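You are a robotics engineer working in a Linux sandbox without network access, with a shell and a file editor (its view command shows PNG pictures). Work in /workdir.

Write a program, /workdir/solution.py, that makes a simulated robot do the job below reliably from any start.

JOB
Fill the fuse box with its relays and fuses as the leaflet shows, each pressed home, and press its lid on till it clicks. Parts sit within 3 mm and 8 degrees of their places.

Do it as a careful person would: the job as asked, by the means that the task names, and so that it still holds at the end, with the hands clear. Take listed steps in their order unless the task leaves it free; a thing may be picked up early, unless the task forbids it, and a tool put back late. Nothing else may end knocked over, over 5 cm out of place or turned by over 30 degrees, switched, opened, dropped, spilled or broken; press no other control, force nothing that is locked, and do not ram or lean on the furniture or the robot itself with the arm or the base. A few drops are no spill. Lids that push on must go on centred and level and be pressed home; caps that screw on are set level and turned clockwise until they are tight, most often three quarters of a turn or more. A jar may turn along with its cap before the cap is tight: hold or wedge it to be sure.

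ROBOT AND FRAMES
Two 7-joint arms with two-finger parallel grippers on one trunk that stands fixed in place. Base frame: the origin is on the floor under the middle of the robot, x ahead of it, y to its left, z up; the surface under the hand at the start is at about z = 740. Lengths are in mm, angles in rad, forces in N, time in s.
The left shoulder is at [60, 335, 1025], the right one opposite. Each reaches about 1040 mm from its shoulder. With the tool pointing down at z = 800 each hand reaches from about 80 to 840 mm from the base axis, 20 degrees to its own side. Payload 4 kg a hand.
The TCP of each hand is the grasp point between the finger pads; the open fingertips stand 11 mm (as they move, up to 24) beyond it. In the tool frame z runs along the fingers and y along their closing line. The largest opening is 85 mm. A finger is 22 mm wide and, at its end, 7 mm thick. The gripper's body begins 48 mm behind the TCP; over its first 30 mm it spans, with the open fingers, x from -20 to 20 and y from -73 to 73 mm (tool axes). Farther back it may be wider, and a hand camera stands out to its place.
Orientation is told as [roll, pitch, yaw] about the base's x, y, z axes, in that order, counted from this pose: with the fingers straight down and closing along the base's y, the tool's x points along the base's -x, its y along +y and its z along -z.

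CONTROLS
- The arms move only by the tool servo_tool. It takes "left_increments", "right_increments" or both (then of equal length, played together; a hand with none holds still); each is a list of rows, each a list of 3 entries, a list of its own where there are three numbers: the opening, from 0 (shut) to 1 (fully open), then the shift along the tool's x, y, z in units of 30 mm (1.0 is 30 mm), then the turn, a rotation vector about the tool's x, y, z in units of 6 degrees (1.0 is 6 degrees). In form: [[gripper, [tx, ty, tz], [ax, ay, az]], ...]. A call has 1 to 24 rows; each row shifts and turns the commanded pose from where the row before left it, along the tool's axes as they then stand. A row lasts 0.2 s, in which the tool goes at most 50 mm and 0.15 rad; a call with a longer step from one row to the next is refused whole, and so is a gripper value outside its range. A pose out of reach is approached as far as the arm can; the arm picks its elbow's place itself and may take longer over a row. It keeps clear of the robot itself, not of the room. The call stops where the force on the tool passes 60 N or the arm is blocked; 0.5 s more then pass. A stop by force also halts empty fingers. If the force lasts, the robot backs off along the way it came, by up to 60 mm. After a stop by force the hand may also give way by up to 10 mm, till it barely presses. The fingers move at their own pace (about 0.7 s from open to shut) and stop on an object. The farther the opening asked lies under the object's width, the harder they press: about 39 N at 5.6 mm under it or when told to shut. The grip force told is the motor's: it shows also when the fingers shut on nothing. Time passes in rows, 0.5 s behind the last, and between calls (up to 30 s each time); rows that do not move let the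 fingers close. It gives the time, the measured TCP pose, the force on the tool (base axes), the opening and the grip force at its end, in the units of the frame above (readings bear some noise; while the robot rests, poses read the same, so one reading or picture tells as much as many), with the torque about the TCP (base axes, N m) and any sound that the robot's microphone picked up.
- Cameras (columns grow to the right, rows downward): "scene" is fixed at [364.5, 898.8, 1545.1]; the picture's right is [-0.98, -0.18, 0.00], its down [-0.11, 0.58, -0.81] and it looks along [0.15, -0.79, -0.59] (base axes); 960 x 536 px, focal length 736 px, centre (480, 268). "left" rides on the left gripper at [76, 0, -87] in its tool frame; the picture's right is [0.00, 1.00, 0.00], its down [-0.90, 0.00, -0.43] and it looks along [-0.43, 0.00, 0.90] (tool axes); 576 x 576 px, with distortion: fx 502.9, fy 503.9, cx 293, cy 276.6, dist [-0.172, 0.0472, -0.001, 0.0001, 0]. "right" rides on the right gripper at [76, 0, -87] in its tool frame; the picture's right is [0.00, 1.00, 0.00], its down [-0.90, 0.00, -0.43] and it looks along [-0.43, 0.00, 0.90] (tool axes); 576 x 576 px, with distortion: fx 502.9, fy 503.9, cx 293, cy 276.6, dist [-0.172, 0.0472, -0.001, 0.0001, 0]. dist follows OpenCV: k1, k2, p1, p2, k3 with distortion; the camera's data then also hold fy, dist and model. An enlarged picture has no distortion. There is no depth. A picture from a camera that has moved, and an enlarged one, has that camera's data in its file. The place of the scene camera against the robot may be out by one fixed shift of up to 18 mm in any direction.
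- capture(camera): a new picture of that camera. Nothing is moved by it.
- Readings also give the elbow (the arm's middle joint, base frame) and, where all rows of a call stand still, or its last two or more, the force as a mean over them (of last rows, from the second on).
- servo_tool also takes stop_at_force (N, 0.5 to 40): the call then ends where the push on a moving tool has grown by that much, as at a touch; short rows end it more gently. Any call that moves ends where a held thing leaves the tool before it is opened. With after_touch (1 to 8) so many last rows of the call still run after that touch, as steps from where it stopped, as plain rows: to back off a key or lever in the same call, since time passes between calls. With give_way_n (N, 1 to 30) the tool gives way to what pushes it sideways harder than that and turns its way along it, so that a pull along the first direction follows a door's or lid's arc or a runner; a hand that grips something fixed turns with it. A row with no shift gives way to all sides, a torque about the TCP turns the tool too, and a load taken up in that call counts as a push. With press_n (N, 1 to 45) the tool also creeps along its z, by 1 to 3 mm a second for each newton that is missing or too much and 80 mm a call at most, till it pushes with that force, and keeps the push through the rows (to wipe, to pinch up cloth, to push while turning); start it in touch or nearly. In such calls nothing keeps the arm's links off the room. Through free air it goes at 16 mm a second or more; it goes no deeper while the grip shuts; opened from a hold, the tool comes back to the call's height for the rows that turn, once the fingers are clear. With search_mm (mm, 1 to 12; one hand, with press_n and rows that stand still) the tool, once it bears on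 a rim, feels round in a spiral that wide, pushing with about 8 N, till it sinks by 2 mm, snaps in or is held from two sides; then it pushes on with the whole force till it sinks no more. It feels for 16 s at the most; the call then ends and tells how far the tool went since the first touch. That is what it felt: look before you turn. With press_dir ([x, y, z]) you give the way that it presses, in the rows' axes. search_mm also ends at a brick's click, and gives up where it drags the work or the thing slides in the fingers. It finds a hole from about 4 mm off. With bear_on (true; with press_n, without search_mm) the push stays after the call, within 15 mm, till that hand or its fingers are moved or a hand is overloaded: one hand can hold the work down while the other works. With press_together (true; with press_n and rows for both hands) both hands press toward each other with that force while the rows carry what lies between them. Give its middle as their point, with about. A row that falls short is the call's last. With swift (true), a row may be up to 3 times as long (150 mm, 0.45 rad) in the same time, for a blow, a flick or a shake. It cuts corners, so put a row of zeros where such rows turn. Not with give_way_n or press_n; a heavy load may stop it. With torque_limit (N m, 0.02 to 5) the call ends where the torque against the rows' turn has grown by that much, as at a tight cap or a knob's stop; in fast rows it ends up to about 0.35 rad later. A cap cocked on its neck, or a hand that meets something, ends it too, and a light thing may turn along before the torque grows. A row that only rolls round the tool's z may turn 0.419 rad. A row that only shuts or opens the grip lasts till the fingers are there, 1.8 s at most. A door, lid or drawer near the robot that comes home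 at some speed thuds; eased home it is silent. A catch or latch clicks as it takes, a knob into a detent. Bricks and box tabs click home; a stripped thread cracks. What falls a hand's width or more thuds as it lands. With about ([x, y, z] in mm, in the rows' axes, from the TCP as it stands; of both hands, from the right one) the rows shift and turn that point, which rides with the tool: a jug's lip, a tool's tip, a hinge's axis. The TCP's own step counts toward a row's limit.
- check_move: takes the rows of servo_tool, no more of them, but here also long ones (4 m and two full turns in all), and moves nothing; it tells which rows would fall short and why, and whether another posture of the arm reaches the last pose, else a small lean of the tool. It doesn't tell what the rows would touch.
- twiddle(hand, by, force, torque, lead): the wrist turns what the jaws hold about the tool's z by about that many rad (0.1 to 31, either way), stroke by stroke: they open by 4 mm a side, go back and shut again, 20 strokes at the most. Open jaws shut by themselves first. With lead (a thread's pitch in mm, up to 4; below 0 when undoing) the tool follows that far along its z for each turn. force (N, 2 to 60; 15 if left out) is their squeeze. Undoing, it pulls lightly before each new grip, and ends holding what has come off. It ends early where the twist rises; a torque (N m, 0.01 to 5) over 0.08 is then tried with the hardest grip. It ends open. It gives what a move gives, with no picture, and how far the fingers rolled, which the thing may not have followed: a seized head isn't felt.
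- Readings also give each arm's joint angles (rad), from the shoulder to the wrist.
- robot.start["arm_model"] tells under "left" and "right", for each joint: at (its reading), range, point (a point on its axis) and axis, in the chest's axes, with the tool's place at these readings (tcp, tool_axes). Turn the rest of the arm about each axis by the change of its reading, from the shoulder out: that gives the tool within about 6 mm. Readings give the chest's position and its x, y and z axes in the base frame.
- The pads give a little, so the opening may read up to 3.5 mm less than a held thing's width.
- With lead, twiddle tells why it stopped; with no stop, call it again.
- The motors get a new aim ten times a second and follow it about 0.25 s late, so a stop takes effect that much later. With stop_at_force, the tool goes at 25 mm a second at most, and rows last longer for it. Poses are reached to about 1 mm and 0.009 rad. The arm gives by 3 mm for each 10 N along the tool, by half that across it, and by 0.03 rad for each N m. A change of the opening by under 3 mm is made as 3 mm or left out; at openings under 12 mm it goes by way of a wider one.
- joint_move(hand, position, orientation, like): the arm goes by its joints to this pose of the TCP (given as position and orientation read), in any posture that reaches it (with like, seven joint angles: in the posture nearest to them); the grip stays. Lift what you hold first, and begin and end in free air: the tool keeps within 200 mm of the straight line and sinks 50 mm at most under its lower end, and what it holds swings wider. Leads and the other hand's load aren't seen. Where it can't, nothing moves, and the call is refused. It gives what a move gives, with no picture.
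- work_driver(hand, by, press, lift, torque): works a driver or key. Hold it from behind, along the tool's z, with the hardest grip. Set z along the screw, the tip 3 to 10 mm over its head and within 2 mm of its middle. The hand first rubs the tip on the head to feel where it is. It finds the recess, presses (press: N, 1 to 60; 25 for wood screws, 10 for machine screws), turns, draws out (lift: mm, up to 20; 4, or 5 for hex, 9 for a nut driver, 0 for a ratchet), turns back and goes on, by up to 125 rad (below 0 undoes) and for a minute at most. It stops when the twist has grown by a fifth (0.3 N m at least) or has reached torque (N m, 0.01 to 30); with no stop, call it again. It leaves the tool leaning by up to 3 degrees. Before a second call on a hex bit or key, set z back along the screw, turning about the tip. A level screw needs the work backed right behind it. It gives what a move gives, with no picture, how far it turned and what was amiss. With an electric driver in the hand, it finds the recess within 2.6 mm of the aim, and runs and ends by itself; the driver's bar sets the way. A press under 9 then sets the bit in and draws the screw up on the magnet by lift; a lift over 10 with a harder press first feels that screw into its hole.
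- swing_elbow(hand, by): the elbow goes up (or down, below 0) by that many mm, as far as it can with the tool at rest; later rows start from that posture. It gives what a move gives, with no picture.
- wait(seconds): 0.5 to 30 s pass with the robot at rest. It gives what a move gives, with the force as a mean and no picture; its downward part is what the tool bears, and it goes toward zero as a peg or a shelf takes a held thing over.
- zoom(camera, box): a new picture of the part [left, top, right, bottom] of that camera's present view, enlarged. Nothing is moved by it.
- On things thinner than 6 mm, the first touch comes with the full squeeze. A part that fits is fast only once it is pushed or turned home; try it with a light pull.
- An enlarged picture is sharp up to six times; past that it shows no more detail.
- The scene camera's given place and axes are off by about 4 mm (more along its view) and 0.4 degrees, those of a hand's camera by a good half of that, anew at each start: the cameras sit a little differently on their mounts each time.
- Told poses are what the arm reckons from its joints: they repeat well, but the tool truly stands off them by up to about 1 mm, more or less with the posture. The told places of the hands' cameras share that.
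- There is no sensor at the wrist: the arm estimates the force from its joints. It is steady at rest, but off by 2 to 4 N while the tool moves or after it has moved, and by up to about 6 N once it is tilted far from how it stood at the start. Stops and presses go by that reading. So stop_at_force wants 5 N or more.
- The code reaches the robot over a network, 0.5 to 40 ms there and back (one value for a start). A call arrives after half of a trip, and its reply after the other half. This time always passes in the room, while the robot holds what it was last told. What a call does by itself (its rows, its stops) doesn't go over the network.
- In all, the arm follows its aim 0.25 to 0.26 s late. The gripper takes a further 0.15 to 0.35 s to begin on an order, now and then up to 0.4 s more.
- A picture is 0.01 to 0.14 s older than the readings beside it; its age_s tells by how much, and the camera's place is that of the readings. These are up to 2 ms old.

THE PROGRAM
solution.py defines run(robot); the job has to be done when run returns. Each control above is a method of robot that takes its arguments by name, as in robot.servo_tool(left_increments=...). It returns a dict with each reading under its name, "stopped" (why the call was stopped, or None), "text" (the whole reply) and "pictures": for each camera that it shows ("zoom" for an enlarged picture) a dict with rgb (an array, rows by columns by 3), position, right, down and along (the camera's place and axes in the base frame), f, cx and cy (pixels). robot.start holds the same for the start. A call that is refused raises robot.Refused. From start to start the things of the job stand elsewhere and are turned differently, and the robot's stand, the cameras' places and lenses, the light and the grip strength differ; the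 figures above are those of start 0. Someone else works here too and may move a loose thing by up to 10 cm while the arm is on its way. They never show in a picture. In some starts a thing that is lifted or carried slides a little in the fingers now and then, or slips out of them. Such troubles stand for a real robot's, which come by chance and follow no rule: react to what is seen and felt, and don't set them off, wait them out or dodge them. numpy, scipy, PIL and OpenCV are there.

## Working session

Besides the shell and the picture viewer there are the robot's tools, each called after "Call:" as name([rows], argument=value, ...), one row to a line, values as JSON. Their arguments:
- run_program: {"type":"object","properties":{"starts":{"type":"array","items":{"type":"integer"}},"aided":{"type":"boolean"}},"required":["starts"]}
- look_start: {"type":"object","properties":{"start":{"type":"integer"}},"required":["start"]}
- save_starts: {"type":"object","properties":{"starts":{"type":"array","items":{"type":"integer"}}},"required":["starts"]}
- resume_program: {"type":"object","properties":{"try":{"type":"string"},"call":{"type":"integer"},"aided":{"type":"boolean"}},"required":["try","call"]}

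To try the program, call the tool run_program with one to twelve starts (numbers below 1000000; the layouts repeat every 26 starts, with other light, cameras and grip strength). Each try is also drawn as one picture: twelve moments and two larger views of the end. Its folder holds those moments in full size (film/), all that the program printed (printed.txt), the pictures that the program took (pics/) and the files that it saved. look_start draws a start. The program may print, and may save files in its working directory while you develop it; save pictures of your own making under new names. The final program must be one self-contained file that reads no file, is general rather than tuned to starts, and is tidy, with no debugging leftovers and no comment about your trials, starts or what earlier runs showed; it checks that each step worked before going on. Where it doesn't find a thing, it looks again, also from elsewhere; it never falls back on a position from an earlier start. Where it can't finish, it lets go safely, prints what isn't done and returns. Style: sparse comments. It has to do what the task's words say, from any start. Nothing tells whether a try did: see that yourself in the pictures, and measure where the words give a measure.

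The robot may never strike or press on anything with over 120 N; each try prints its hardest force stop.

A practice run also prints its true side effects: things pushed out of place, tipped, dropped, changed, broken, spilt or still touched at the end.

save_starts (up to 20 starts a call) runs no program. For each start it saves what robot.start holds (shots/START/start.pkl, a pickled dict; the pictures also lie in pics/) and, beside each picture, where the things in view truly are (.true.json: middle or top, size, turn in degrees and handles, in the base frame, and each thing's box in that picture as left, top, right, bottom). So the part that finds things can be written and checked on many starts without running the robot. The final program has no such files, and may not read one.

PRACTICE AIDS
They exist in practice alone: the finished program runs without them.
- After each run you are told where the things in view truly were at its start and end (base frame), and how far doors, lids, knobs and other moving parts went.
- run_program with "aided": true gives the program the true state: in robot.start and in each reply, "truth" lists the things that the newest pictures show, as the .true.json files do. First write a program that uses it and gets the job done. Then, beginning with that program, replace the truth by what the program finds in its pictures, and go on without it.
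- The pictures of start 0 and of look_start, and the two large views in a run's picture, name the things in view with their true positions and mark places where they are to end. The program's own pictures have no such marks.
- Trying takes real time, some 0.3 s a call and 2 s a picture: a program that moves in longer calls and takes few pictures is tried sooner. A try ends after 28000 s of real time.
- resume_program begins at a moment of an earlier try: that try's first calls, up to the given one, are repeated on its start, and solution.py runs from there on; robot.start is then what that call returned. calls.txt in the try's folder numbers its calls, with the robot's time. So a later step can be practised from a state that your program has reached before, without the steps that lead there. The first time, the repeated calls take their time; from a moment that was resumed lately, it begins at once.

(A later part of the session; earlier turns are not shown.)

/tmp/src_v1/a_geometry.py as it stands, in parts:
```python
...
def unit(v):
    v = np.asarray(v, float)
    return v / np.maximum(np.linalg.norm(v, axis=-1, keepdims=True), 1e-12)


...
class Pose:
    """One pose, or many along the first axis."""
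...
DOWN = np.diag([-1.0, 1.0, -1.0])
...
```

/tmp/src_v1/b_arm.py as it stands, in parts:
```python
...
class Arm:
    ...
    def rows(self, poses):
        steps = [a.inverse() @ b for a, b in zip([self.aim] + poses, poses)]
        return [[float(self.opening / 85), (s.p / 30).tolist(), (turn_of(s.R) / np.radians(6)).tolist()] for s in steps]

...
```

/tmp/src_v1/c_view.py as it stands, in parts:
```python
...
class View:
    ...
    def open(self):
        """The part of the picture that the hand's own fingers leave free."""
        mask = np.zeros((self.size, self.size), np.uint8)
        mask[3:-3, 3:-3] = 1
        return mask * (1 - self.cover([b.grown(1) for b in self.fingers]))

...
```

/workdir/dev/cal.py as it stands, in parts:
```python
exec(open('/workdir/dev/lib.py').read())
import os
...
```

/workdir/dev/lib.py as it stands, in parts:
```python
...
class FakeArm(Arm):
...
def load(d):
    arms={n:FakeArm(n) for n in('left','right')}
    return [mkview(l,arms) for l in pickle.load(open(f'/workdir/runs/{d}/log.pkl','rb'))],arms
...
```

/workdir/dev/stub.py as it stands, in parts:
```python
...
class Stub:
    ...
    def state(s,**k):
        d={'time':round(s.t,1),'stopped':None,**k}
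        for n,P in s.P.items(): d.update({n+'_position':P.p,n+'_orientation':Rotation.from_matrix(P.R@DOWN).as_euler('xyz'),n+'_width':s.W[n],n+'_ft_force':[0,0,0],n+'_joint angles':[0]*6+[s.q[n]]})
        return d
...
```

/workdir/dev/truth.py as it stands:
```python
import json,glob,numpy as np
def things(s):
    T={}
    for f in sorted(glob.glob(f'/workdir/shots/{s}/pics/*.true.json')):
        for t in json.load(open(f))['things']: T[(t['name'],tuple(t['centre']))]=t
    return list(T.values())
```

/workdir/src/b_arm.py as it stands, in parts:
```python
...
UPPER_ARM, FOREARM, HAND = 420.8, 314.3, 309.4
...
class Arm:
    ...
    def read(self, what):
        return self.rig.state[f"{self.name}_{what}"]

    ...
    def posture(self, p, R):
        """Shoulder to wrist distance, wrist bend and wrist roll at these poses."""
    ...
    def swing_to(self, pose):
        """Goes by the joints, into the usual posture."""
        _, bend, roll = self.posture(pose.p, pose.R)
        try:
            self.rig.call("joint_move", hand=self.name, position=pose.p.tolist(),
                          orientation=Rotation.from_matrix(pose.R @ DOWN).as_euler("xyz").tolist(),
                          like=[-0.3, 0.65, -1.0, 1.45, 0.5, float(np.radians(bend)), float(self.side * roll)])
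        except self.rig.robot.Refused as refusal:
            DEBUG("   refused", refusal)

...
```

```bash
cd /workdir; tail -n +7 runs/020_start1/debug.txt | cut -c1-200 | head -150
```

```text
black cube relay [793.51  93.34 753.55] t 74.4
   change posture right [0.471, 0.244, 0.84, 2.075, -0.23, 0.915, -1.073] [390.01  62.     2.08]
     now [0.703, 0.918, -0.883, 1.379, 1.566, 1.503, -1.161] [570.75  67.58   1.09]
   #0 study shift [ 0.35 -0.63  0.79] turn [-0.22  0.09  0.1 ] flip 0 match 0.66 lead 0.006
  pick right 3.1  w 28.0 bite 9.3 spare 5.5 tilt 30.0
   grasp off [-0.7   0.29  0.17] [-0.32  0.01 -0.14] [ 0.    0.03 -0.41] F [0.6, 1.6, 3.9] [0.7, 1.5, 4.2] width 28.1 of 28.0 False
  costs [   6.  1013.5    2.1] doubt 0
   #1 held shift [-0.42  0.92 -0.08] turn [-0.41  0.84  0.14] flip 0 match 0.85 lead 0.040
  hand over to left 2.2 w 28.0 bite 6.6 giver bite 9.3
   grasp off [ 0.23 -0.58 -0.11] [-0.31 -0.03  0.25] [-0.33 -0.08  0.04] F [0.4, -0.3, 1.8] [0.0, -0.1, 2.0] width 28.1 of 28.0 False
  costs [6.  0.9 2.6] doubt 0
   box [-0.49 -0.05  0.08] [ 0.34  0.28 -1.11] 0.59
   over [0.43 0.4 ] [-5.76  4.54  1.01] tilt 14.0 bite 7.1
   touch 5.4 of 11.0 [-2.6, 0.4, 6.6] [ 0.03 -0.8 ] False
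   push -3.3 [ 0.13 -0.6 ] [-2.3, -0.6, 7.5] True
dark green cube relay [779.47 219.28 757.26] t 156.1
   change posture left [0.731, 0.96, 0.646, 1.777, 0.084, -0.218, -0.78] [477.1   48.02  -2.19]
     now [-0.782, 0.578, -1.08, 1.763, 0.223, 0.841, -0.426] [467.54  48.49  -0.49]
   #2 study shift [-0.42 -0.26  0.23] turn [1.01 0.91 1.71] flip 0 match 0.87 lead 0.031
  pick left 3.6  w 28.0 bite 5.2 spare 5.5 tilt 6.0
   grasp off [-0.15 -0.06 -0.52] [-0.4   0.18  0.81] [-0.1   0.21 -0.06] F [0.9, -1.2, 0.8] [1.0, -1.0, 1.1] width 28.1 of 28.0 False
  costs [   6.  2005.6    3.2] doubt 0
   #3 held shift [0.86 0.2  0.51] turn [-0.55  0.96 -0.98] flip 0 match 0.82 lead 0.034
  hand over to right 3.2 w 28.0 bite 11.7 giver bite 4.2
   grasp off [-0.01  0.5  -0.35] [ 0.24 -0.17  0.17] [ 0.14 -0.09  0.05] F [0.5, -0.7, 5.2] [-0.4, 0.0, 4.9] width 28.1 of 28.0 False
  costs [   6.  1021.3    2.2] doubt 0
   #4 held shift [0.05 0.41 0.71] turn [0.38 0.4  0.59] flip 0 match 0.90 lead 0.051
  hand over to left 2.2 w 28.0 bite 8.3 giver bite 10.9
   grasp off [ 0.64 -0.57  0.26] [-0.59 -0.01 -0.35] [-0.46 -0.07 -0.38] F [0.9, -0.6, -0.4] [0.9, -0.7, 0.3] width 28.1 of 28.0 False
  costs [6.  1.  3.2] doubt 0
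   box [-0.14 -0.46  0.56] [ 0.24  0.6  -3.24] 0.53
   over [0.33 0.11] [ 0.53 -0.61  2.38] tilt 25.0 bite 8.2
   touch 5.0 of 11.0 [-1.0, 0.3, 7.5] [-0.27 -0.19] False
   push -2.4 [-0.07 -0.39] [-1.4, 0.3, 6.9] True
grey cube relay [778.29 275.   757.04] t 275.4
   change posture left [0.798, 1.045, 0.88, 1.958, 0.346, -0.536, -1.159] [427.    52.41  -2.42]
     now [-0.36, 0.382, -0.661, 1.759, 0.342, 0.895, -0.606] [471.48  59.2   -0.92]
   #5 study shift [ 0.1  -0.73  0.48] turn [-0.73 -0.03 -0.36] flip 0 match 0.76 lead 0.015
  pick left 7.3 rough w 38.0 bite 6.0 spare 5.5 tilt 12.0
   grasp off [-0.26 -0.3   1.06] [ 0.05  0.14 -0.54] [ 0.1   0.04 -0.23] F [0.9, -0.2, -0.4] [0.8, 0.0, -0.3] width 36.3 of 38.0 False
  put down [416.44  45.81 781.99] 105.0
   #6 study shift [-1.66  1.15 -2.99] turn [ 0.47 10.07  2.15] flip 0 match 0.35 lead 0.011
cube relay [('grey', [418.0, 41.0, 754.0], 0.59)]
   #7 restudy shift [-2.13  2.19 -4.66] turn [ 4.83 17.14  2.54] flip 0 match 0.65 lead 0.023
  pick left 1.3  w 28.0 bite 19.0 spare 5.5 tilt 0.0
   grasp off [-0.24 -0.26 -0.19] [ 0.41 -0.24 -0.03] [ 0.41 -0.24 -0.23] F [1.0, 0.7, 0.7] [1.4, 0.7, 0.4] width 28.1 of 28.0 False
  costs [   6.  2012.     1.2] doubt 0
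   #8 held shift [ 0.46 -1.1   0.53] turn [0.09 0.01 0.28] flip 0 match 0.68 lead 0.063
  hand over to right 1.2 w 28.0 bite 9.6 giver bite 18.7
   grasp off [ 0.41 -0.07 -0.16] [-0.69  0.05  0.69] [-0.67  0.03  0.47] F [-0.2, -0.3, 5.1] [1.4, 1.0, 6.1] width 28.1 of 28.0 False
  costs [6.  0.2 2.8] doubt 0
   box [ 0.51 -0.97  0.4 ] [ 0.27  0.64 -3.28] 0.1
   over [-0.24 -0.21] [ 4.75 -0.32  0.15] tilt 0.0 bite 10.4
   touch 10.5 of 11.0 [0.0, -0.3, 3.4] [-0.04 -0.01] False
   search 4.2 [0.7, 0.9, 1.8] [1.56 0.29] d): it sank and bears again, or is held fro False
   push -2.8 [2.46 0.29] [-0.5, -1.9, 5.2] True
black cube relay [796.47   7.51 753.63] t 394.9
   #9 study shift [0.1  0.27 0.19] turn [-0.17  0.37 -0.1 ] flip 0 match 0.77 lead 0.005
  pick left 7.5 rough w 38.0 bite 5.9 spare 5.5 tilt 24.0
   grasp off [ 0.49 -0.42  0.24] [-0.64 -0.2  -0.04] [-1.01 -0.38 -0.4 ] F [1.7, -0.8, 0.3] [1.7, -0.7, 2.3] width 37.0 of 38.0 False
  TROUBLE the black cube relay does not come free 432.9
   #10 study shift [-5.67  3.37 -7.71] turn [ 0.65  0.09 -8.02] flip 120 match 0.02 lead 0.011
cube relay [('black', [783.0, 11.0, 757.0], 0.69)]
   #11 restudy shift [-14.16   0.19 -14.46] turn [ 1.71 17.41 -9.07] flip 0 match 0.84 lead 0.026
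  pick left 7.5 rough w 40.0 bite 5.9 spare 5.5 tilt 24.0
   grasp off [-0.74 -0.44 -0.26] [-0.07 -0.06  0.04] [ 0.2   0.12 -0.37] F [2.4, -0.5, 1.3] [2.4, -0.6, 1.5] width 38.9 of 40.0 False
  put down [409.64  48.16 777.2 ] 105.0
   change posture left [0.984, 0.511, 0.279, 2.238, 0.478, 0.009, -1.246] [340.37  29.6   -2.28]
     now [-0.511, 0.869, -1.1, 1.6, -0.031, 1.094, 1.204] [511.39  64.01   1.41]
   #12 study shift [-0.05  0.02 -3.9 ] turn [ -1.55 -16.5    2.18] flip 89 match 0.72 lead 0.003
  pick left 1.4  w 28.0 bite 10.4 spare 5.5 tilt 1.0
   grasp off [-0.16  0.36 -0.77] [0.46 0.27 0.74] [ 0.33 -0.02  0.53] F [1.8, -1.0, 1.3] [1.7, -1.1, 1.2] width 28.1 of 28.0 False
  costs [   6.  1021.4    1.2] doubt 0
   change posture right [-0.836, 1.473, -1.29, 2.016, 0.309, 0.489, 1.178] [394.24  43.86  -2.37]
     now [-0.246, 0.78, -1.131, 1.538, 0.246, 1.131, 0.707] [528.92  63.49  -0.92]
   #13 held shift [ 0.48 -0.51  0.39] turn [-0.12 -0.53 -1.1 ] flip 89 match 0.84 lead 0.052
   #14 held shift [-0.77 -0.91  0.1 ] turn [ 0.83  1.22 -0.2 ] flip 0 match 0.85 lead 0.100
  hand over to right 1.2 w 28.0 bite 9.6 giver bite 11.3
   grasp off [0.17 0.35 0.28] [-0.21 -0.37  0.91] [-0.02 -0.19  0.66] F [-1.1, 0.1, 4.3] [-0.4, -1.3, 4.7] width 28.1 of 28.0 False
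  costs [6.  0.1 2.5] doubt 0
   box [ 0.69 -0.84  0.62] [ 0.24  0.86 -1.23] 0.46
   over [ 0.08 -0.32] [-1.09  0.13  5.78] tilt 0.0 bite 10.4
   touch 5.0 of 11.0 [0.5, 0.5, 7.9] [-0.52  0.48] False
   push -5.0 [0.18 0.98] [-2.9, 0.9, 8.4] True
blue slim relay [753.69 -50.79 755.04] t 561.6
   change posture right [0.644, 0.846, 0.466, 1.972, 0.449, -0.717, -0.581] [420.58  37.36   2.4 ]
     now [-0.031, 0.651, -1.004, 1.552, 0.724, 1.049, -0.675] [526.45  56.25   0.57]
   #15 study shift [ 0.19 -0.16  1.14] turn [ 1.35  0.23 -0.1 ] flip 0 match 0.67 lead 0.037
  pick right 1.9  w 23.0 bite 6.2 spare 5.5 tilt 15.0
   grasp off [-0.47  0.72  0.37] [ 0.31 -0.47 -0.23] [ 0.48 -0.44 -0.5 ] F [-1.7, 0.6, 1.7] [-1.6, 0.7, 1.3] width 22.8 of 23.0 False
  costs [   6.  1025.5    1.5] doubt 0
   #16 held shift [-1.34  0.82  0.95] turn [-0.5  -0.08 -0.31] flip 0 match 0.79 lead 0.066
  hand over to left 1.5 w 15.0 bite 9.6 giver bite 4.2
   grasp off [-0.07  0.17  0.19] [ 0.02  0.52 -0.1 ] [ 0.08  0.07 -0.13] F [1.3, -0.7, -0.1] [1.2, -2.0, 0.0] width 15.2 of 15.0 False
  costs [6.  0.4 3. ] doubt 0
   box [0.38 0.84 0.37] [ 0.37  1.14 -1.84] 0.57
   over [0.36 0.18] [-0.38  0.34 -0.82] tilt 0.0 bite 9.6
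   touch 10.8 of 11.0 [0.5, -0.1, 0.7] [0.46 0.48] False
   search 4.5 [1.4, -1.0, -0.5] [ 0.76 -0.32] ): it sank and bears again, or is held from False
   push -0.4 [ 0.86 -0.62] [-0.1, -0.3, -0.4] True
brown slim relay [655.3  115.63 777.21] t 643.8
   #17 study shift [1.27 0.44 0.85] turn [1.77 0.12 0.01] flip 0 match 0.87 lead 0.029
  pick right 0.6  w 15.0 bite 17.2 spare 5.5 tilt 15.0
   grasp off [-0.01 -0.43  0.32] [-0.57  0.9   0.07] [-0.47  0.79 -0.32] F [0.2, 0.4, 4.3] [-1.4, -0.1, 4.6] width 15.2 of 15.0 False
  costs [   6.     0.6 1002.4] doubt 0
   box [0.38 0.84 0.37] [ 0.37  1.14 -1.84] 0.0
   over [ 0.61 -0.22] [-0.38 -1.48 -1.23] tilt 15.0 bite 17.2
   touch 13.0 of 11.0 [-0.5, -0.9, 4.1] [0.81 0.08] False
   search 6.6 [0.2, -0.6, 2.6] [-0.79 -1.32] d): it sank and bears again, or is held fro False
   push -1.6 [ 0.61 -1.42] [-1.4, -1.5, 2.2] True
orange large fuse [541.84 215.6  751.12] t 698.9
   #18 study shift [0.88 1.56 3.98] turn [ 14.25 -24.07  -0.66] flip 179 match -0.51 lead 0.031
large fuse [('orange', [508.0, 247.0, 756.0], 0.74), ('orange', [507.0, 175.0, 784.0], -0.19)]
   #19 restudy shift [-34.3   32.15   4.  ] turn [-73.05 -37.85 -31.66] flip 180 match 0.92 lead 0.037
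  pick left 1.6  w 9.0 bite 9.0 spare 5.5 tilt 10.0
   grasp off [ 0.45 -0.57  0.58] [ 0.19  0.01 -1.24] [ 0.3  -0.41  0.01] F [1.3, 0.2, 2.9] [2.0, -0.1, 0.6] width 0.0 of 9.0 False
   grasp failed off [ 0.45 -0.57  0.58] [ 0.19  0.01 -1.24] F [1.3, 0.2, 2.9] False
  TROUBLE the fingers did not close on the orange large fuse 725.1
   #20 study shift [-0.94 -1.1   0.03] turn [  3.25 -10.17   3.05] flip 0 match 0.14 lead 0.042
large fuse [('orange', [504.0, 256.0, 744.0], 0.86), ('orange', [534.0, 211.0, 805.0], -0.19)]
   #21 restudy shift [ -4.18   7.76 -10.72] turn [-72.26 -37.24   2.79] flip 179 match 0.80 lead 0.100
  pick left 1.5  w 29.0 bite 6.8 spare 5.5 tilt 0.0
   grasp off [-0.03  0.52 -0.21] [-0.42 -0.85 -0.63] [-0.58 -0.49 -0.63] F [0.6, -1.0, -0.9] [0.4, -0.4, 0.2] width 29.0 of 29.0 False
  costs [   6.  2014.9    1.3] doubt 0
   #22 held shift [1.08 0.77 0.66] turn [ 0.22 -1.01 -0.27] flip 0 match 0.85 lead 0.086
  hand over to right 1.3 w 9.0 bite 8.3 giver bite 5.5
   grasp off [-0.01  0.64 -0.2 ] [ 0.21 -0.62 -0.16] [ 0.22 -0.22 -0.29] F [2.2, -0.3, 4.5] [1.8, 0.2, 5.4] width 8.9 of 9.0 False
  costs [6.  0.2 2.4] doubt 0
   box [ 0.92 -0.4   0.04] [ 0.21  1.22 -1.14] 0.4
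   over [-0.06  0.27] [ 0.91 -3.23 -3.73] tilt 0.0 bite 7.9
   touch 5.7 of 17.299999999999997 [0.0, 2.4, 3.0] [-0.36  0.97] False
   push -1.0 [0.24 1.47] [1.0, 1.0, 3.6] True
red large fuse [682.98 286.46 744.67] t 822.8
   #23 study shift [-0.3   0.55 -0.24] turn [-0.94  1.18  0.86] flip 179 match 0.79 lead 0.100
  pick left 1.6  w 29.0 bite 6.8 spare 5.5 tilt 1.0
   grasp off [-0.11 -0.19 -0.5 ] [ 0.17 -0.28  0.77] [ 0.01 -0.12 -0.53] F [1.6, -0.1, 0.3] [1.4, 0.1, 0.5] width 29.0 of 29.0 False
  costs [   6.  2022.     1.3] doubt 0
   #24 held shift [ 0.2  -1.49  2.2 ] turn [1.26 2.4  0.83] flip 0 match 0.90 lead 0.081
  hand over to right 1.3 w 9.0 bite 8.3 giver bite 5.3
   grasp off [-0.64 -0.14 -0.21] [0.26 0.29 0.06] [0.04 0.25 0.09] F [1.0, -1.1, 5.2] [1.0, -1.4, 4.5] width 9.2 of 9.0 False
  costs [6.  0.2 2.6] doubt 0
   box [ 0.55 -0.36  0.02] [-0.03  1.33 -1.06] 0.61
   over [0.34 0.2 ] [-5.56  0.66 -4.83] tilt 1.0 bite 8.6
   touch 5.6 of 17.299999999999997 [-2.8, 0.8, 10.2] [0.14 0.5 ] False
   push -5.6 [0.64 1.2 ] [-3.1, -1.6, 13.3] True
green large fuse [654.06 195.62 774.7 ] t 922.8
   #25 study shift [-0.1   0.13  0.  ] turn [-0.37  1.57 -0.53] flip 180 match 0.92 lead 0.021
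  pick left 1.8  w 9.0 bite 10.8 spare 5.5 tilt 15.0
   grasp off [ 0.35 -0.32  0.43] [ 0.01 -0.3  -0.48] [-0.32  0.3  -0.59] F [1.2, -0.6, 1.6] [1.2, 0.5, 1.2] width 8.9 of 9.0 False
  costs [6.  1.4 3.2] doubt 0
```

```bash
cd /workdir; tail -n +157 runs/020_start1/debug.txt | cut -c1-190 | head -120; grep -A1 "^1[56]:" /tmp/mon.txt | grep -v "^--" | paste - - | awk '{print $1,$4}' | tr '\n' ' ' | cut -c1-1500
```

```text
   box [ 0.22 -0.37 -0.08] [ 0.17  1.47 -0.94] 0.57
   over [-0.49 -0.31] [-1.43  3.35 -1.24] tilt 15.0 bite 9.9
   touch 7.3 of 17.299999999999997 [2.3, -0.1, 1.8] [-0.29 -0.31] False
   push 3.8 [0.71 1.09] [-1.9, 2.3, 3.0] False
  TROUBLE the green large fuse did not go in 970.2
   #26 held shift [-0.41 -0.94  2.22] turn [ 0.62 -4.19  1.07] flip 0 match 0.74 lead 0.071
  costs [   6.  1000.5    3.3] doubt 1
   #27 held shift [ 1.16 -0.03  0.08] turn [ 0.33  1.01 -1.41] flip 0 match 0.76 lead 0.100
  hand over to right 3.2 w 29.0 bite 9.0 giver bite 7.2
   grasp off [-0.29  0.12  0.04] [ 0.2  -0.24 -0.63] [ 0.12  0.23 -0.8 ] F [1.7, -0.1, 5.3] [2.5, -0.9, 5.4] width 29.7 of 29.0 False
  costs [   6.  2020.3    2.2] doubt 0
   #28 held shift [ 1.22 -0.65 -0.15] turn [-1.56  0.73  0.3 ] flip 180 match 0.93 lead 0.076
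   #29 held shift [-2.15 -0.95  0.49] turn [-2.09  1.78 -0.73] flip 180 match 0.94 lead 0.084
   #30 held shift [ 2.09 -0.69 -0.44] turn [-1.61 -0.75  0.37] flip 180 match 0.91 lead 0.089
  hand over to left 2.2 w 9.0 bite 9.0 giver bite 8.2
   travel stopped left None [371.46  28.93 874.91] [385.7  34.8 877.4] [207.21  62.74   2.35] [-0.012, 0.576, -0.757, 2.529, -0.161, -0.592, -0.693]
   change posture left [-0.012, 0.576, -0.757, 2.529, -0.161, -0.592, -0.693] [240.74  34.66   2.54]
     now [0.012, 0.321, -1.025, 2.464, 2.246, 0.648, 2.838] [259.24  38.72   2.87]
   travel stopped left None [371.46  28.93 874.91] [390.5  29.  936.7] [207.21  62.74   2.35] [0.024, 0.6, -1.21, 2.531, 2.204, 1.014, 2.89]
   change posture left [0.024, 0.6, -1.21, 2.531, 2.204, 1.014, 2.89] [238.51  45.37   2.66]
     now [0.023, 0.311, -1.004, 2.466, 2.26, 0.635, 2.826] [259.41  38.59   2.87]
   travel stopped left None [371.46  28.93 874.91] [390.4  28.6 937.8] [207.21  62.74   2.35] [0.021, 0.606, -1.22, 2.531, 2.197, 1.023, 2.899]
  TROUBLE the left hand does not get there 1102.1
   #31 held shift [-0.93 -0.6   0.79] turn [-1.77 -1.67  0.38] flip 179 match 0.89 lead 0.090
  costs [   6.  2020.5    2.2] doubt 1
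   travel stopped right stopped in row 6 (right hand): the held thing left the tool; the commanded pose is now the measured one [416.49 -21.22 840.72] [413.9 -20.1 843. ] [424.26  30.86  -2.
  TROUBLE the green large fuse has slipped out of the fingers 1150.1
large fuse [('green', [388.0, -37.0, 745.0], 0.85)]
  search green large fuse [388.35 -37.16 744.8 ] 0.8545234581505793
   #32 study shift [-0.35 -0.06 -0.09] turn [-2.1   1.36  0.32] flip 180 match 0.82 lead 0.100
  pick left 1.5  w 29.0 bite 6.8 spare 5.5 tilt 2.0
   grasp off [-0.12  0.26  0.48] [ 0.48 -0.38  0.77] [ 0.5  -0.47  0.47] F [0.7, -0.2, -0.2] [0.9, -0.1, 0.1] width 29.0 of 29.0 False
  costs [   6.  1011.8    1.3] doubt 0
   #33 held shift [0.5  0.84 0.8 ] turn [ 1.54 -1.39  0.09] flip 0 match 0.74 lead 0.076
  hand over to right 1.3 w 9.0 bite 8.3 giver bite 6.8
   grasp off [-0.5  -0.41 -0.51] [0.47 0.1  0.18] [0.66 0.2  0.01] F [0.9, 0.1, 5.9] [0.6, 0.5, 5.8] width 9.2 of 9.0 False
  costs [6.  0.2 2.6] doubt 0
   box [ 0.22 -0.38  0.12] [-0.06  1.55 -5.6 ] 0.57
   over [-0.01  1.03] [ 0.29 -3.55 -0.26] tilt 0.0 bite 8.7
   touch 6.0 of 17.299999999999997 [1.2, 0.9, 6.0] [ 0.39 -0.17] False
   push -0.8 [ 0.99 -0.27] [-1.3, 1.5, 4.6] True
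blue small fuse [498.07 186.76 742.58] t 1259.8
   #34 study shift [-0.21  1.07  0.95] turn [-8.31  4.89  0.48] flip 180 match 0.71 lead 0.100
  pick left 2.8  w 19.1 bite 3.6 spare 5.5 tilt 10.0
   grasp off [-0.45 -0.37  1.09] [ 0.79  0.64 -0.24] [ 0.3  -0.11 -0.41] F [2.7, 0.1, 0.3] [2.9, 0.0, 0.4] width 19.1 of 19.1 False
  costs [   6.  2020.1    1.8] doubt 0
    heard thud 1295.1
   travel stopped left stopped in row 9 (left hand): the held thing left the tool; the commanded pose is now the measured one [411.31  24.81 839.9 ] [473.9 147.  869.1] [419.01  30.35  -1.4 
  TROUBLE the blue small fuse has slipped out of the fingers 1295.1
small fuse [('blue', [483.0, 118.0, 750.0], 0.41), ('blue', [530.0, 147.0, 744.0], 0.18)]
small fuse [('blue', [483.0, 118.0, 750.0], 0.41), ('blue', [530.0, 147.0, 744.0], 0.18), ('blue', [551.0, 21.0, 744.0], -0.5), ('blue', [551.0, 21.0, 744.0], -0.45), ('blue', [551.0, 26.0, 
  search blue small fuse [483.22 117.68 750.26] 0.4130019556357796
   #35 study shift [-0.46 -0.37 -0.88] turn [ 0.09  0.53 -1.97] flip 0 match 0.52 lead 0.019
small fuse [('blue', [483.0, 117.0, 750.0], 0.47), ('blue', None, 0.0)]
   #36 restudy shift [-0.46 -0.37 -0.88] turn [ 0.09  0.53 -1.97] flip 0 match 0.52 lead 0.019
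  pick left 2.4  w 5.1 bite 3.9 spare 5.5 tilt 0.0
   grasp off [ 0.47 -0.02  0.41] [-0.14  0.26 -0.06] [-0.14  0.26 -0.16] F [2.1, -0.2, -0.2] [2.1, -0.2, -0.2] width 5.3 of 5.1 False
  costs [   6.  1018.6    1.8] doubt 0
   #37 held shift [ 0.55 -1.14  0.19] turn [ 0.04  0.57 -2.36] flip 0 match 1.03 lead 0.033
  hand over to right 1.8 w 5.1 bite 4.7 giver bite 3.1
   grasp off [-0.51  0.01  0.03] [1.15 0.4  0.12] [1.11 0.18 0.03] F [1.3, -2.0, 5.4] [0.6, -1.7, 5.6] width 5.3 of 5.1 False
  costs [6.  0.5 3.6] doubt 0
   change posture left [-0.614, 1.566, -1.738, 1.909, 1.065, 1.018, 0.25] [426.27  38.     1.64]
     now [-0.759, 0.246, -0.675, 1.902, 0.178, 1.054, -1.557] [429.88  69.87  -2.04]
   box [ 0.6  -0.04  0.5 ] [ 0.19  1.1  -4.98] 0.53
   over [ 0.1  -0.45] [-0.19 -2.61  4.33] tilt 0.0 bite 5.1
   touch 5.7 of 9.4 [2.5, 0.3, 2.6] [ 1.1  -0.15] False
   push -4.0 [3.8  0.45] [-0.9, 0.2, 4.0] False
  TROUBLE the blue small fuse did not go in 1400.1
   change posture left [-0.824, 1.658, -1.401, 2.037, 0.775, 0.513, 0.778] [388.29  41.05   2.48]
     now [-0.288, 0.824, -1.244, 1.567, 0.346, 1.133, 0.613] [521.    62.38   0.91]
   #38 held shift [ 1.52  1.66 -0.28] turn [-0.28  1.36 -0.05] flip 0 match 0.14 lead 0.018
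  TROUBLE the blue small fuse does not sit in the fingers as it should 1423.5
  put down [414.51  21.72 769.61] 105.0
   #39 study shift [-1.17 -3.22 -0.54] turn [ 9.79 -4.42 -1.82] flip 0 match -0.17 lead 0.009
small fuse [('blue', [409.0, 27.0, 750.0], 0.5), ('blue', [441.0, 54.0, 801.0], -0.17)]
   #40 restudy shift [ -9.46 -13.09  -3.55] turn [ 32.45 -33.84  -2.54] flip 180 match 0.44 lead 0.010
  TROUBLE the blue small fuse is no longer where it was 1450.4
small fuse [('blue', [409.0, 28.0, 750.0], 0.37), ('blue', [530.0, 147.0, 745.0], 0.1)]
small fuse [('blue', [409.0, 28.0, 750.0], 0.37), ('blue', [530.0, 147.0, 742.0], 0.14), ('blue', [552.0, -95.0, 744.0], -0.68), ('blue', [552.0, -93.0, 743.0], -0.68), ('blue', [552.0, -91.
  search blue small fuse [409.02  28.07 749.96] 0.3665793739023622
   #41 study shift [-0.26  0.09 -0.53] turn [-0.58 -0.73 -1.12] flip 0 match 0.65 lead 0.025
  pick left 2.2  w 5.1 bite 6.2 spare 5.5 tilt 15.0
   grasp off [ 0.02 -0.19 -0.36] [ 0.45 -0.15  0.39] [ 0.3  -0.2   0.33] F [2.4, -0.6, -0.4] [2.4, -0.6, -0.4] width 5.3 of 5.1 False
  costs [   6.  2013.1    1.9] doubt 0
   change posture right [0.642, 0.298, 1.075, 2.075, -0.316, 0.951, -0.972] [391.62  62.65   2.09]
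     now [-0.567, 0.787, -1.124, 1.81, -0.147, 0.815, -1.953] [455.53  48.94   1.75]
   #42 held shift [-2.21 -1.35  2.35] turn [ 0.21 -1.5  -0.31] flip 180 match 0.67 lead 0.014
  hand over to right 3.3 w 5.1 bite 5.1 giver bite 8.2
   grasp off [ 0.55  0.95 -0.06] [ 0.18 -0.41  0.  ] [-0.41 -0.11  0.13] F [1.6, 0.5, 3.5] [-0.3, -1.0, 3.9] width 5.3 of 5.1 False
  costs [6.  1.4 3.5] doubt 0
   box [1.   0.1  0.55] [ 0.06  1.32 -7.  ] 0.42
   over [-0.09  0.06] [ 1.88 -0.5   5.44] tilt 14.0 bite 5.1
   touch 3.7 of 9.4 [0.1, 0.0, 8.3] [-0.09  0.26] False
   push -3.0 [0.01 0.16] [-2.8, 0.5, 9.9] False
  TROUBLE the blue small fuse did not go in 1556.6
   #43 held shift [-0.1   0.69 -3.19] turn [ 1.21 -8.52 -0.59] flip 180 match 0.40 lead 0.012
  costs [   6.  2034.  1003.2] doubt 1
  put down [419.83  40.41 769.95] 104.0
   #44 study shift [ 4.02  0.18 -0.75] turn [5.22 1.14 0.49] flip 180 match 0.22 lead 0.012
small fuse [('blue', [429.0, 36.0, 742.0], 0.83), ('blue', [412.0, 70.0, 775.0], -0.26)]
   #45 restudy shift [  8.4   -3.85 -10.57] turn [ 37.78 -81.03   5.84] flip 180 match 0.82 lead 0.100
   #46 study shift [0.87 0.45 0.2 ] turn [-0.22 -0.2  -0.04] flip 180 match 0.77 lead 0.100
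  pick right 2.9  w 19.1 bite 3.1 spare 5.5 tilt 2.0
   grasp off [-0.2  -1.    0.31] [-0.29  0.29 -0.25] [-0.25  0.21 -0.46] F [-0.4, -0.8, 4.0] [-0.3, -0.9, 4.3] width 19.1 of 19.1 False
  costs [   6.  1019.8    1.8] doubt 0
   #47 held shift [ 0.05 -0.12  0.97] turn [ 0.35  2.38 -0.4 ] flip 0 match 0.89 lead 0.075
  hand over to left 1.8 w 5.1 bite 4.7 giver bite 2.1
   grasp off [ 0.46  0.96 -0.11] [-0.09 -0.   -0.31] [-0.23 -0.16 -0.53] F [2.7, -0.9, 1.3] [2.9, -1.0, 1.4] width 5.3 of 5.1 False
  costs [6.  0.7 3.4] doubt 0
   box [0.07 1.25 0.01] [ 0.18  1.49 -5.06] 0.56
   over [-0.07  0.06] [-0.18 -6.19  5.4 ] tilt 1.0 bite 4.1
   touch 5.2 of 9.4 [2.3, 0.6, 7.3] [ 1.33 -0.14] False
   push -4.7 [ 2.23 -0.74] [1.5, 1.1, 8.8] True
yellow small fuse [528.53  -9.67 742.66] t 1684.9
   #48 study shift [-0.09  0.9  -0.  ] turn [-0.17 -3.41 -0.74] flip 179 match 0.71 lead 0.088
  pick left 4.1  w 19.1 bite 3.4 spare 5.5 tilt 4.0
END 1700.4 cpu 179.855885783 rss 1065
15:52:38 325 15:52:58 325 15:53:18 325 15:53:38 597 15:53:58 569 15:54:18 715 15:54:38 954 15:54:58 3376 15:55:32 3900 16:04:45 3387 16:05:05 3694 16:05:25 3496 16:05:46 3354 16:06:06 3365 16:06:26 3381 16:06:46 2638 16:07:06 2638 16:07:26 2638 16:07:46 2633 16:08:06 2643 16:08:26 2646 16:08:46 2645 16:09:06 2645 16:09:26 2650 16:09:46 2661 16:10:06 2661 16:10:26 2653 16:10:46 2657 16:11:06 2655 16:11:26 2652 16:11:46 2653 16:12:06 2654 16:12:26 2655 16:12:46 2642 16:13:06 2654 16:13:26 2654 16:13:46 2654 16:14:06 2637 16:14:26 2639 16:14:46 2617 16:15:06 2639 16:15:26 2639 16:15:46 2639 16:16:06 2638 16:16:27 2643 16:16:47 2638 16:17:07 2633 16:17:27 2626 16:17:47 2628 16:18:07 2628 16:18:27 2618 16:18:47 2620 16:19:07 2622 16:19:27 1912 16:19:47 1913 16:20:07 1915 16:20:27 1910 16:20:47 1898 16:21:07 1899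 16:21:27 1899 16:21:47 1900 16:22:07 1900 16:22:27 1891 16:22:47 1875 16:23:07 1880 16:23:27 1880 16:23:47 1880 16:24:07 1878 16:24:27 1872 16:24:47 1860 16:25:07 1863 16:25:27 1863 16:25:47 1867 16:26:07 1869 16:26:27 1866 16:26:47 1869 16:27:07 1868 16:27:28 1868 16:27:48 1866 16:28:08 1867 16:28:28 1869 16:28:48 1868 16:29:08 1867 16:29:28 1869 16:29:48 1870 16:30:08 1870 16:30:28 1871 16:30:48 1870 16:31:08 1870 16:31:28 1870 16:31:48 1880 16:32:08 1878 16:32:28 1878 16:32:48 1877 16:33:08 1874 16:33:28 1873 16:33:48 1872 16:34:08 1880 16:34:28 1877 16:34:48 1875 16:35:08 1875 16:35:28 1876 16:35:48 1875 16:36:08 1878 16:36:28 1879 16:36:48 1878 16:37:08 1876 16:37:28 
```

```bash
cd /workdir; cat > dev/brief.sh <<'E'
grep -v -E "^box |^calib|^(cube|slim|large|small) (relay|fuse) \[\(|   now |change posture|  costs " runs/$1/debug.txt | sed -E 's/ +/ /g; s/\[ /[/g; s/ \]/]/g; s/99999+[0-9]//; s/(grasp) off \[[^]]*\] (\[[^]]*\]) \[[^]]*\] F \[[^]]*\] \[[^]]*\]/\1 \2/; s/shift //; s/d?\): it sank and bears again, or is held fro?m?/sank/' | cut -c1-150
E
bash dev/brief.sh 020_start19
```

```text
black cube relay [735.05 23.84 752.01] t 95.6
 #0 study [-0.34 0.11 -0.23] turn [0.44 0.18 0.11] flip 0 match 0.72 lead 0.009
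 pick left 2.4 w 28.0 bite 10.0 spare 5.5 tilt 30.0
 grasp [0.43 -0.83 -0.17] width 28.2 of 28.0 False
 #1 held [1.32 0.03 1.73] turn [-0.79 3.94 -0.16] flip 0 match 0.75 lead 0.022
 hand over to right 2.0 w 28.0 bite 10.4 giver bite 8.5
 grasp [-0.2 0.11 -0.22] width 28.2 of 28.0 False
 box [0.38 -0.26 -0.1] [-0.14 0.13 -1.18] 0.53
 over [0.02 -0.13] [0.01 3.75 -4.01] tilt 14.0 bite 10.4
 touch 5.5 of 11.0 [1.4, 1.4, 0.9] [-0.38 -0.23] False
 push 0.5 [0.12 -0.33] [1.2, 0.9, 1.4] True
dark green cube relay [703.77 174.79 761.49] t 201.3
 #2 study [-0.08 -0.79 0.35] turn [-0.46 -0.08 -1.22] flip 0 match 0.74 lead 0.024
 pick left 1.4 w 28.0 bite 9.3 spare 5.5 tilt 0.0
 grasp [0.14 -0.12 -0.43] width 28.2 of 28.0 False
 #3 held [0.61 0.63 0.2] turn [0.13 1.16 0.88] flip 0 match 0.82 lead 0.074
 hand over to right 1.2 w 28.0 bite 9.6 giver bite 9.3
 grasp [0.16 -0.53 -0.33] width 28.2 of 28.0 False
 box [0.03 -0.34 -0.03] [-0. 0.37 -0.71] 0.51
 over [0.37 -0.32] [-4.79 2.62 4.49] tilt 0.0 bite 8.8
 touch 5.3 of 11.0 [-0.7, 0.1, 0.8] [-0.43 -0.72] False
 push -0.1 [0.37 -0.22] [-2.4, -1.0, -1.0] True
grey cube relay [662.91 128.31 777.25] t 285.1
 #4 study [0.92 -0.77 -0.1] turn [-0.2 -0.14 -0.64] flip 0 match 0.75 lead 0.037
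 pick right 0.9 w 28.0 bite 16.7 spare 5.5 tilt 15.0
 grasp [0.22 0.91 0.1] width 28.2 of 28.0 False
 box [0.28 -0.56 -0.13] [0.01 0.44 0.5] 0.3
 over [0.34 -0.25] [-1.95 4.26 0.97] tilt 15.0 bite 16.7
 touch 5.2 of 11.0 [1.3, 1.9, 0.2] [0.64 0.15] False
 push -0.1 [0.44 -0.05] [-1.3, 0.6, 1.4] True
black cube relay [643.6 -282.11 761.71] t 325.0
 #5 study [-0.06 -0.13 0.09] turn [0.76 0.5 0.46] flip 0 match 0.56 lead 0.016
 pick right 5.5 w 28.0 bite 6.2 spare 2.0 tilt 15.0
 grasp [0.16 0.09 -0.48] width 28.2 of 28.0 False
 #6 held [0.36 0.46 0.14] turn [-0.04 0.03 -0.38] flip 0 match 0.67 lead 0.037
 hand over to left 2.2 w 28.0 bite 12.5 giver bite 6.2
 grasp [0.68 -0.39 1.23] width 28.2 of 28.0 False
 #7 held [0.68 -0.18 0.63] turn [0.15 1.62 -0.08] flip 0 match 0.79 lead 0.083
 hand over to right 1.2 w 28.0 bite 9.6 giver bite 12.5
 grasp [0.28 -0.11 0.12] width 28.2 of 28.0 False
 box [0.22 -0.66 -0.2] [-0.18 0.69 -2.29] 0.52
 over [0.6 -0.81] [-5.43 -1.7 6.07] tilt 0.0 bite 9.7
 touch 10.1 of 11.0 [0.6, 0.6, -0.1] [0.2 -0.11] False
 search 4.3 [-0.7, 0.9, 1.5] [0.7 -0.01] sank False
 push -0.0 [0.9 0.09] [-1.8, 0.3, 4.4] True
brown slim relay [747.39 -47.78 746.89] t 476.3
 #8 study [0.46 0.37 -0.07] turn [1.47 0.1 0.71] flip 0 match 0.73 lead 0.025
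 pick left 1.8 w 23.0 bite 6.8 spare 5.5 tilt 15.0
 grasp [0.74 -0.04 1.52] width 22.7 of 23.0 False
 #9 held [0.1 0.01 0.16] turn [0.07 2.13 0.24] flip 0 match 0.80 lead 0.072
 hand over to right 1.3 w 15.0 bite 9.6 giver bite 6.7
 grasp [0.03 0.43 -0.35] width 15.4 of 15.0 False
 box [0.39 -0.39 -0.13] [-0.2 0.85 -2.47] 0.27
 over [0.17 0.23] [2.19 8.79 3.03] tilt 0.0 bite 8.9
 touch 6.6 of 11.0 [0.7, 3.3, -2.2] [-0.03 0.33] False
 push 0.3 [-0.03 -0.07] [-0.6, 1.4, 0.1] True
blue slim relay [709.44 72.36 754.94] t 578.7
 #10 study [0.17 -0.02 0.45] turn [0.1 -0.45 -0.19] flip 0 match 0.83 lead 0.052
 pick left 7.7 w 23.0 bite 3.6 spare 5.5 tilt 15.0
 grasp [0.32 -0.09 0.09] width 22.7 of 23.0 False
 put down [400.06 -32.93 775.92] 81.0
 #11 study [0.11 -0.15 -1.8] turn [0.12 0.58 -0.06] flip 0 match 0.79 lead 0.046
 pick left 1.3 w 23.0 bite 10.4 spare 5.5 tilt 0.0
 grasp [0.14 0.79 -0.18] width 22.7 of 23.0 False
 #12 held [0.09 -0.18 0.15] turn [0.73 1.12 0.29] flip 0 match 0.86 lead 0.088
 hand over to right 1.2 w 15.0 bite 9.6 giver bite 10.4
 grasp [0.22 -0.39 0.34] width 15.4 of 15.0 False
 box [0.47 -0.56 -0.27] [0.07 1.2 -1.39] 0.53
 over [-0.18 0.3] [3.92 6.95 2.36] tilt 0.0 bite 10.3
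 touch 5.2 of 11.0 [-0.8, 0.4, -0.3] [0.42 0.7] False
 push -0.1 [0.52 0.7] [-0.1, 1.1, -3.0] True
orange large fuse [399.38 79.78 744.33] t 698.1
 #13 study [-0.2 0.4 -0.21] turn [0.88 0.86 0.15] flip 0 match 0.75 lead 0.100
 pick left 1.5 w 29.0 bite 6.8 spare 5.5 tilt 0.0
 grasp [0.14 0.55 -0.5] width 29.1 of 29.0 False
 #14 held [0.44 -0.11 0.86] turn [0.63 1.42 -0.21] flip 0 match 0.85 lead 0.080
 hand over to right 1.3 w 9.0 bite 8.3 giver bite 5.4
 grasp [-0.37 -0.32 0.09] width 9.3 of 9.0 False
 box [0.6 -0.34 -0.43] [0.1 1.23 -0.93] 0.42
 over [0.48 -0.39] [-0.43 -8.23 -4.24] tilt 0.0 bite 8.7
 touch 6.3 of 17.2 [-1.1, 0.5, 0.1] [0.48 0.21] False
 push 0.5 [0.48 0.51] [-2.0, 1.3, 0.7] True
red large fuse [372.75 208.03 744.28] t 785.5
 #15 study [0.31 0.06 -0.] turn [1.06 0.23 0.17] flip 0 match 0.67 lead 0.100
 pick left 1.5 w 29.0 bite 6.8 spare 5.5 tilt 2.0
 grasp [-0.32 0.61 0.57] width 29.1 of 29.0 False
 #16 held [-0.2 -0.03 0.02] turn [0.11 1.31 0.29] flip 0 match 0.90 lead 0.082
 hand over to right 1.3 w 9.0 bite 8.3 giver bite 7.5
 grasp [0.06 0. -0.74] width 9.0 of 9.0 False
 box [0.41 -0.45 -0.19] [0.07 1.5 -1.85] 0.57
 over [-0.54 0.17] [3.83 0.51 4.62] tilt 0.0 bite 7.2
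 touch 6.2 of 17.2 [-0.5, 0.6, 1.5] [0.06 0.07] False
 push 0.5 [1.16 0.77] [-4.7, 1.6, 3.7] True
green large fuse [477.35 55.17 747.72] t 885.6
 #17 study [-0.96 -0.48 -1.21] turn [11.13 9.6 3.81] flip 180 match 0.69 lead 0.100
 pick left 2.8 w 29.0 bite 3.4 spare 5.5 tilt 4.0
 grasp [-0.24 0.09 0.17] width 29.1 of 29.0 False
 #18 held [-0.18 0.35 0.63] turn [-3.04 0.3 -0.27] flip 180 match 0.84 lead 0.078
 hand over to right 1.3 w 9.0 bite 8.3 giver bite 3.0
 grasp [-0.31 -0.15 -0.51] width 9.0 of 9.0 False
 box [0.37 -0.02 -0.18] [-0.06 1.55 -1.72] 0.42
 over [-0.08 0.28] [4.75 1.44 -1.09] tilt 0.0 bite 7.2
 touch 10.0 of 17.2 [0.0, 1.0, -3.4] [0.82 0.08] False
 push 0.7 [0.72 0.08] [-1.9, 0.9, 1.9] True
red small fuse [496.76 -14.98 751.04] t 972.6
 #19 study [-0.12 0.16 0.08] turn [0.63 -0.63 -0.41] flip 180 match 0.78 lead 0.100
 pick left 2.7 w 19.1 bite 3.6 spare 5.5 tilt 1.0
 grasp [-0.22 0.61 0.48] width 19.2 of 19.1 False
 #20 held [0.25 -0.25 -0.26] turn [2.06 3.64 2.31] flip 0 match 0.87 lead 0.085
 hand over to right 1.8 w 5.1 bite 4.7 giver bite 3.1
 grasp [-0.72 0.76 -0.15] width 5.1 of 5.1 False
 box [0.73 -0.09 -0.09] [0.21 1.8 -0.78] 0.43
 over [0.73 -0.05] [2.78 4.89 -0.11] tilt 2.0 bite 4.9
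 touch 4.6 of 9.4 [-0.9, 2.2, 0.2] [0.93 0.25] False
 push -2.1 [0.93 0.35] [-0.1, 1.5, -0.3] True
yellow small fuse [481.19 -80.88 745.84] t 1072.6
 #21 study [-0.08 0.27 -0.36] turn [0.12 0.58 0.02] flip 179 match 0.79 lead 0.100
 pick left 3.7 w 5.1 bite 3.2 spare 5.5 tilt 31.0
 grasp [0.46 0.03 0.36] width 5.1 of 5.1 False
 #22 held [-0.54 0.13 0.82] turn [0.4 5.84 0.93] flip 179 match 0.65 lead 0.080
 hand over to right 3.4 w 5.1 bite 5.2 giver bite 3.1
 grasp [0.28 0.41 -0.04] width 5.1 of 5.1 False
 box [0.56 0.07 -0.1] [0.15 2.04 -1.43] 0.47
 over [0.4 -0.33] [-0.15 4.22 0.82] tilt 26.0 bite 5.7
 touch 2.4 of 9.4 [2.5, 0.1, 4.6] [1. -0.13] False
 push -0.9 [2.8 0.67] [3.7, 0.6, 4.1] False
 TROUBLE the yellow small fuse did not go in 1163.0
 #23 held [-0.45 0.08 -1.03] turn [0.4 -12.29 -0.09] flip 0 match 0.51 lead 0.024
 box [0.26 -0.29 0.06] [-0.01 2.33 -1.76] 0.49
 over [0.33 0.12] [-1.94 2.44 -0.37] tilt 14.0 bite 5.7
 touch 2.2 of 9.4 [4.5, -0.1, 2.8] [0.73 -0.18] False
 push -2.5 [3.23 0.32] [2.7, 0.9, 3.3] False
 TROUBLE the yellow small fuse did not go in 1195.0
 put down [425.41 39.89 777.71] 75.0
 #24 study [-3.45 2.42 -0.78] turn [0.77 0.05 -1.9] flip 0 match -0.17 lead 0.015
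 #25 restudy [-9.18 9.73 -9.73] turn [88.57 -3.17 -1.68] flip 180 match 0.80 lead 0.100
 #26 study [0.11 0.09 0.41] turn [0.71 1.42 0.03] flip 0 match 0.69 lead 0.100
 pick left 2.8 w 19.1 bite 3.1 spare 5.5 tilt 1.0
 grasp [-0.62 -0.24 1.06] width 19.2 of 19.1 False
 #27 held [-0.28 0.24 0.82] turn [0.81 -2.55 -0.04] flip 0 match 0.91 lead 0.079
 hand over to right 2.0 w 5.1 bite 4.7 giver bite 3.4
 grasp [0.11 -0.17 -0.5] width 5.1 of 5.1 False
 box [0.18 -0.06 -0.17] [0.07 1.7 0.83] 0.67
 over [-0.03 -0.02] [1.91 5.81 3.15] tilt 0.0 bite 4.1
 touch 6.1 of 9.4 [0.6, 1.5, -0.1] [0.67 -0.32] False
 push -0.6 [0.27 0.68] [-0.6, -0.1, 2.0] True
white small fuse [397.74 236.05 742.6] t 1320.0
 #28 study [0.21 -0.36 0.5] turn [-0.97 0.23 0.3] flip 180 match 0.79 lead 0.100
 pick left 3.3 w 19.1 bite 3.1 spare 5.5 tilt 1.0
 grasp [-0.45 -0.16 0.24] width 19.2 of 19.1 False
 #29 held [1. -0.23 0.82] turn [-0.4 1.8 0.58] flip 0 match 0.79 lead 0.073
 hand over to right 2.3 w 5.1 bite 4.7 giver bite 2.0
 grasp [-0.1 0.31 0.3] width 5.1 of 5.1 False
 box [0.22 0.07 -0.26] [0.37 1.53 0.87] 0.59
 over [-0.12 0.16] [1.63 -0.49 -2.85] tilt 1.0 bite 5.1
 touch 6.6 of 9.4 [-0.4, 1.8, -3.3] [0.68 0.16] False
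 search 0.5 [-0.8, 2.5, -0.2] [0.18 -0.34] sank True
 push -1.3 [0.88 0.06] [-1.3, 0.9, 1.3] True
red small fuse [547.09 20.27 769.98] t 1427.8
 #30 study [0.65 -0.49 -1.5] turn [-0.13 -0.18 -0.03] flip 0 match 0.96 lead 0.035
 pick right 0.9 w 5.1 bite 6.8 spare 5.5 tilt 0.0
 grasp [0.73 -0.41 -0.24] width 5.1 of 5.1 False
 box [-0.32 -0.18 -0.52] [0.08 1.65 0.38] 0.48
 over [-0.67 -0.22] [-2.09 8.47 -1.79] tilt 0.0 bite 6.4
 touch 6.7 of 9.4 [0.3, 1.9, -1.0] [0.13 0.38] False
 search 0.2 [-0.6, 0.7, -1.0] [0.63 1.08] sank True
 push -0.2 [0.83 1.28] [-1.0, 0.1, 0.4] True
purple small fuse [539. 240.16 742.47] t 1478.8
 #31 study [-0.18 0.5 -0.16] turn [-0.66 0.82 -0.53] flip 180 match 0.60 lead 0.086
 pick left 3.6 w 19.1 bite 3.4 spare 5.5 tilt 1.0
 grasp [-0.04 0.39 -0.1] width 19.2 of 19.1 False
 #32 held [1.17 -0.24 0.09] turn [0.99 1.92 1.6] flip 180 match 0.88 lead 0.082
 hand over to right 2.4 w 5.1 bite 4.7 giver bite 2.6
 grasp [-0.17 -0.13 -0.76] width 5.1 of 5.1 False
 box [0.08 -0.05 -0.19] [0.22 1.52 0.68] 0.59
 over [0.12 -0.23] [1.77 -1.91 -1.63] tilt 2.0 bite 4.1
 touch 5.8 of 9.4 [-1.2, 1.2, 0.0] [0.62 -0.53] False
 push -1.0 [0.02 0.37] [-2.0, 0.3, -0.5] False
 TROUBLE the purple small fuse did not go in 1582.0
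 #33 held [-0.14 0.48 -2.23] turn [0. -6.1 -0.07] flip 0 match 0.44 lead 0.007
 box [0.03 0.08 -0.22] [0.02 1.46 2.35] 0.45
 over [-0.06 -0.41] [2.98 -2.38 3.42] tilt 4.0 bite 6.4
 touch 1.5 of 9.4 [-1.6, 0.6, 4.4] [0.14 0.19] False
 push -1.1 [0.54 0.39] [-3.8, 1.2, 2.3] True
blue small fuse [602.65 107.4 760.71] t 1637.0
 #34 study [0.6 0.62 -0.28] turn [0.7 -5.72 0.88] flip 180 match 1.00 lead 0.043
 pick left 8.8 rough w 20.0 bite 2.6 spare 5.5 tilt 0.0
 grasp [-0.25 -0.06 -0.12] width 0.0 of 20.0 False
 grasp failed off [-0.15 0.34 0.08] [-0.25 -0.06 -0.12] F [-1.4, -0.5, -0.8] False
 TROUBLE the fingers did not close on the blue small fuse 1678.9
 #35 study [0.25 -1.09 0.27] turn [3.09 0.92 2.99] flip 180 match 0.93 lead 0.077
END 1701.9 cpu 163.803074378 rss 925
```

```bash
cd /workdir; cat > dev/j1.py <<'E'
exec(open('/workdir/dev/lib.py').read())
import matplotlib; matplotlib.use('Agg'); import matplotlib.pyplot as plt
run=sys.argv[1]
C=pickle.load(open(f'runs/{run}/calls.pkl','rb'))
def pose(st,n): return Pose(st[n+'_position'],Rotation.from_euler('xyz',st[n+'_orientation']).as_matrix()@DOWN)
fig,ax=plt.subplots(4,1,figsize=(20,12))
for k,n in enumerate(('left','right')):
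    a=FakeArm(n); rows=[]
    for c in C:
        st=c['st']; P=pose(st,n); sp,b,ro=a.posture(P.p,P.R); q=st[n+'_joint angles']
        line=P.p-HAND*P.R[:,2]-a.shoulder; al=unit(line); e=np.array(st[n+'_elbow'])-a.shoulder; e-=al*(e@al)
        up=unit(Z-al*al[2]); out=np.cross(al,up)*-a.side
        sw=np.degrees(np.arctan2(e@out,e@up))
        m=unit(np.cross(np.cross(al,[0,.6*a.side,1]),al)); sm=np.degrees(np.arctan2(m@out,m@up))
        rows.append([st['time'],sw,sm,sp,b,np.degrees(q[5]),ro,a.side*q[6],c['control']=='joint_move' and c['k']['hand']==n])
    r=np.array(rows,float)
    ax[2*k].plot(r[:,0],r[:,1],'.-',label='swivel');ax[2*k].plot(r[:,0],r[:,2],label='model');ax[2*k].plot(r[:,0],r[:,3]/10,label='span/10');ax[2*k].plot(r[r[:,8]>0,0],r[r[:,8]>0,1],'ro');ax[2*k].legend();ax[2*k].grid()
    ax[2*k+1].plot(r[:,0],r[:,4],label='bend model');ax[2*k+1].plot(r[:,0],r[:,5],label='q6');ax[2*k+1].plot(r[:,0],np.degrees(r[:,6]),label='roll model');ax[2*k+1].plot(r[:,0],np.degrees(r[:,7]),label='q7');ax[2*k+1].legend();ax[2*k+1].grid()
for x in ax: x.set_xlim(0,float(sys.argv[2]))
plt.tight_layout();plt.savefig('view/j.png',dpi=80)
E
python dev/j1.py 020_start1 700
```

```text
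Traceback (most recent call last):
  File "/workdir/dev/j1.py", line 2, in <module>
    import matplotlib; matplotlib.use('Agg'); import matplotlib.pyplot as plt
    ^^^^^^^^^^^^^^^^^
ModuleNotFoundError: No module named 'matplotlib'
```

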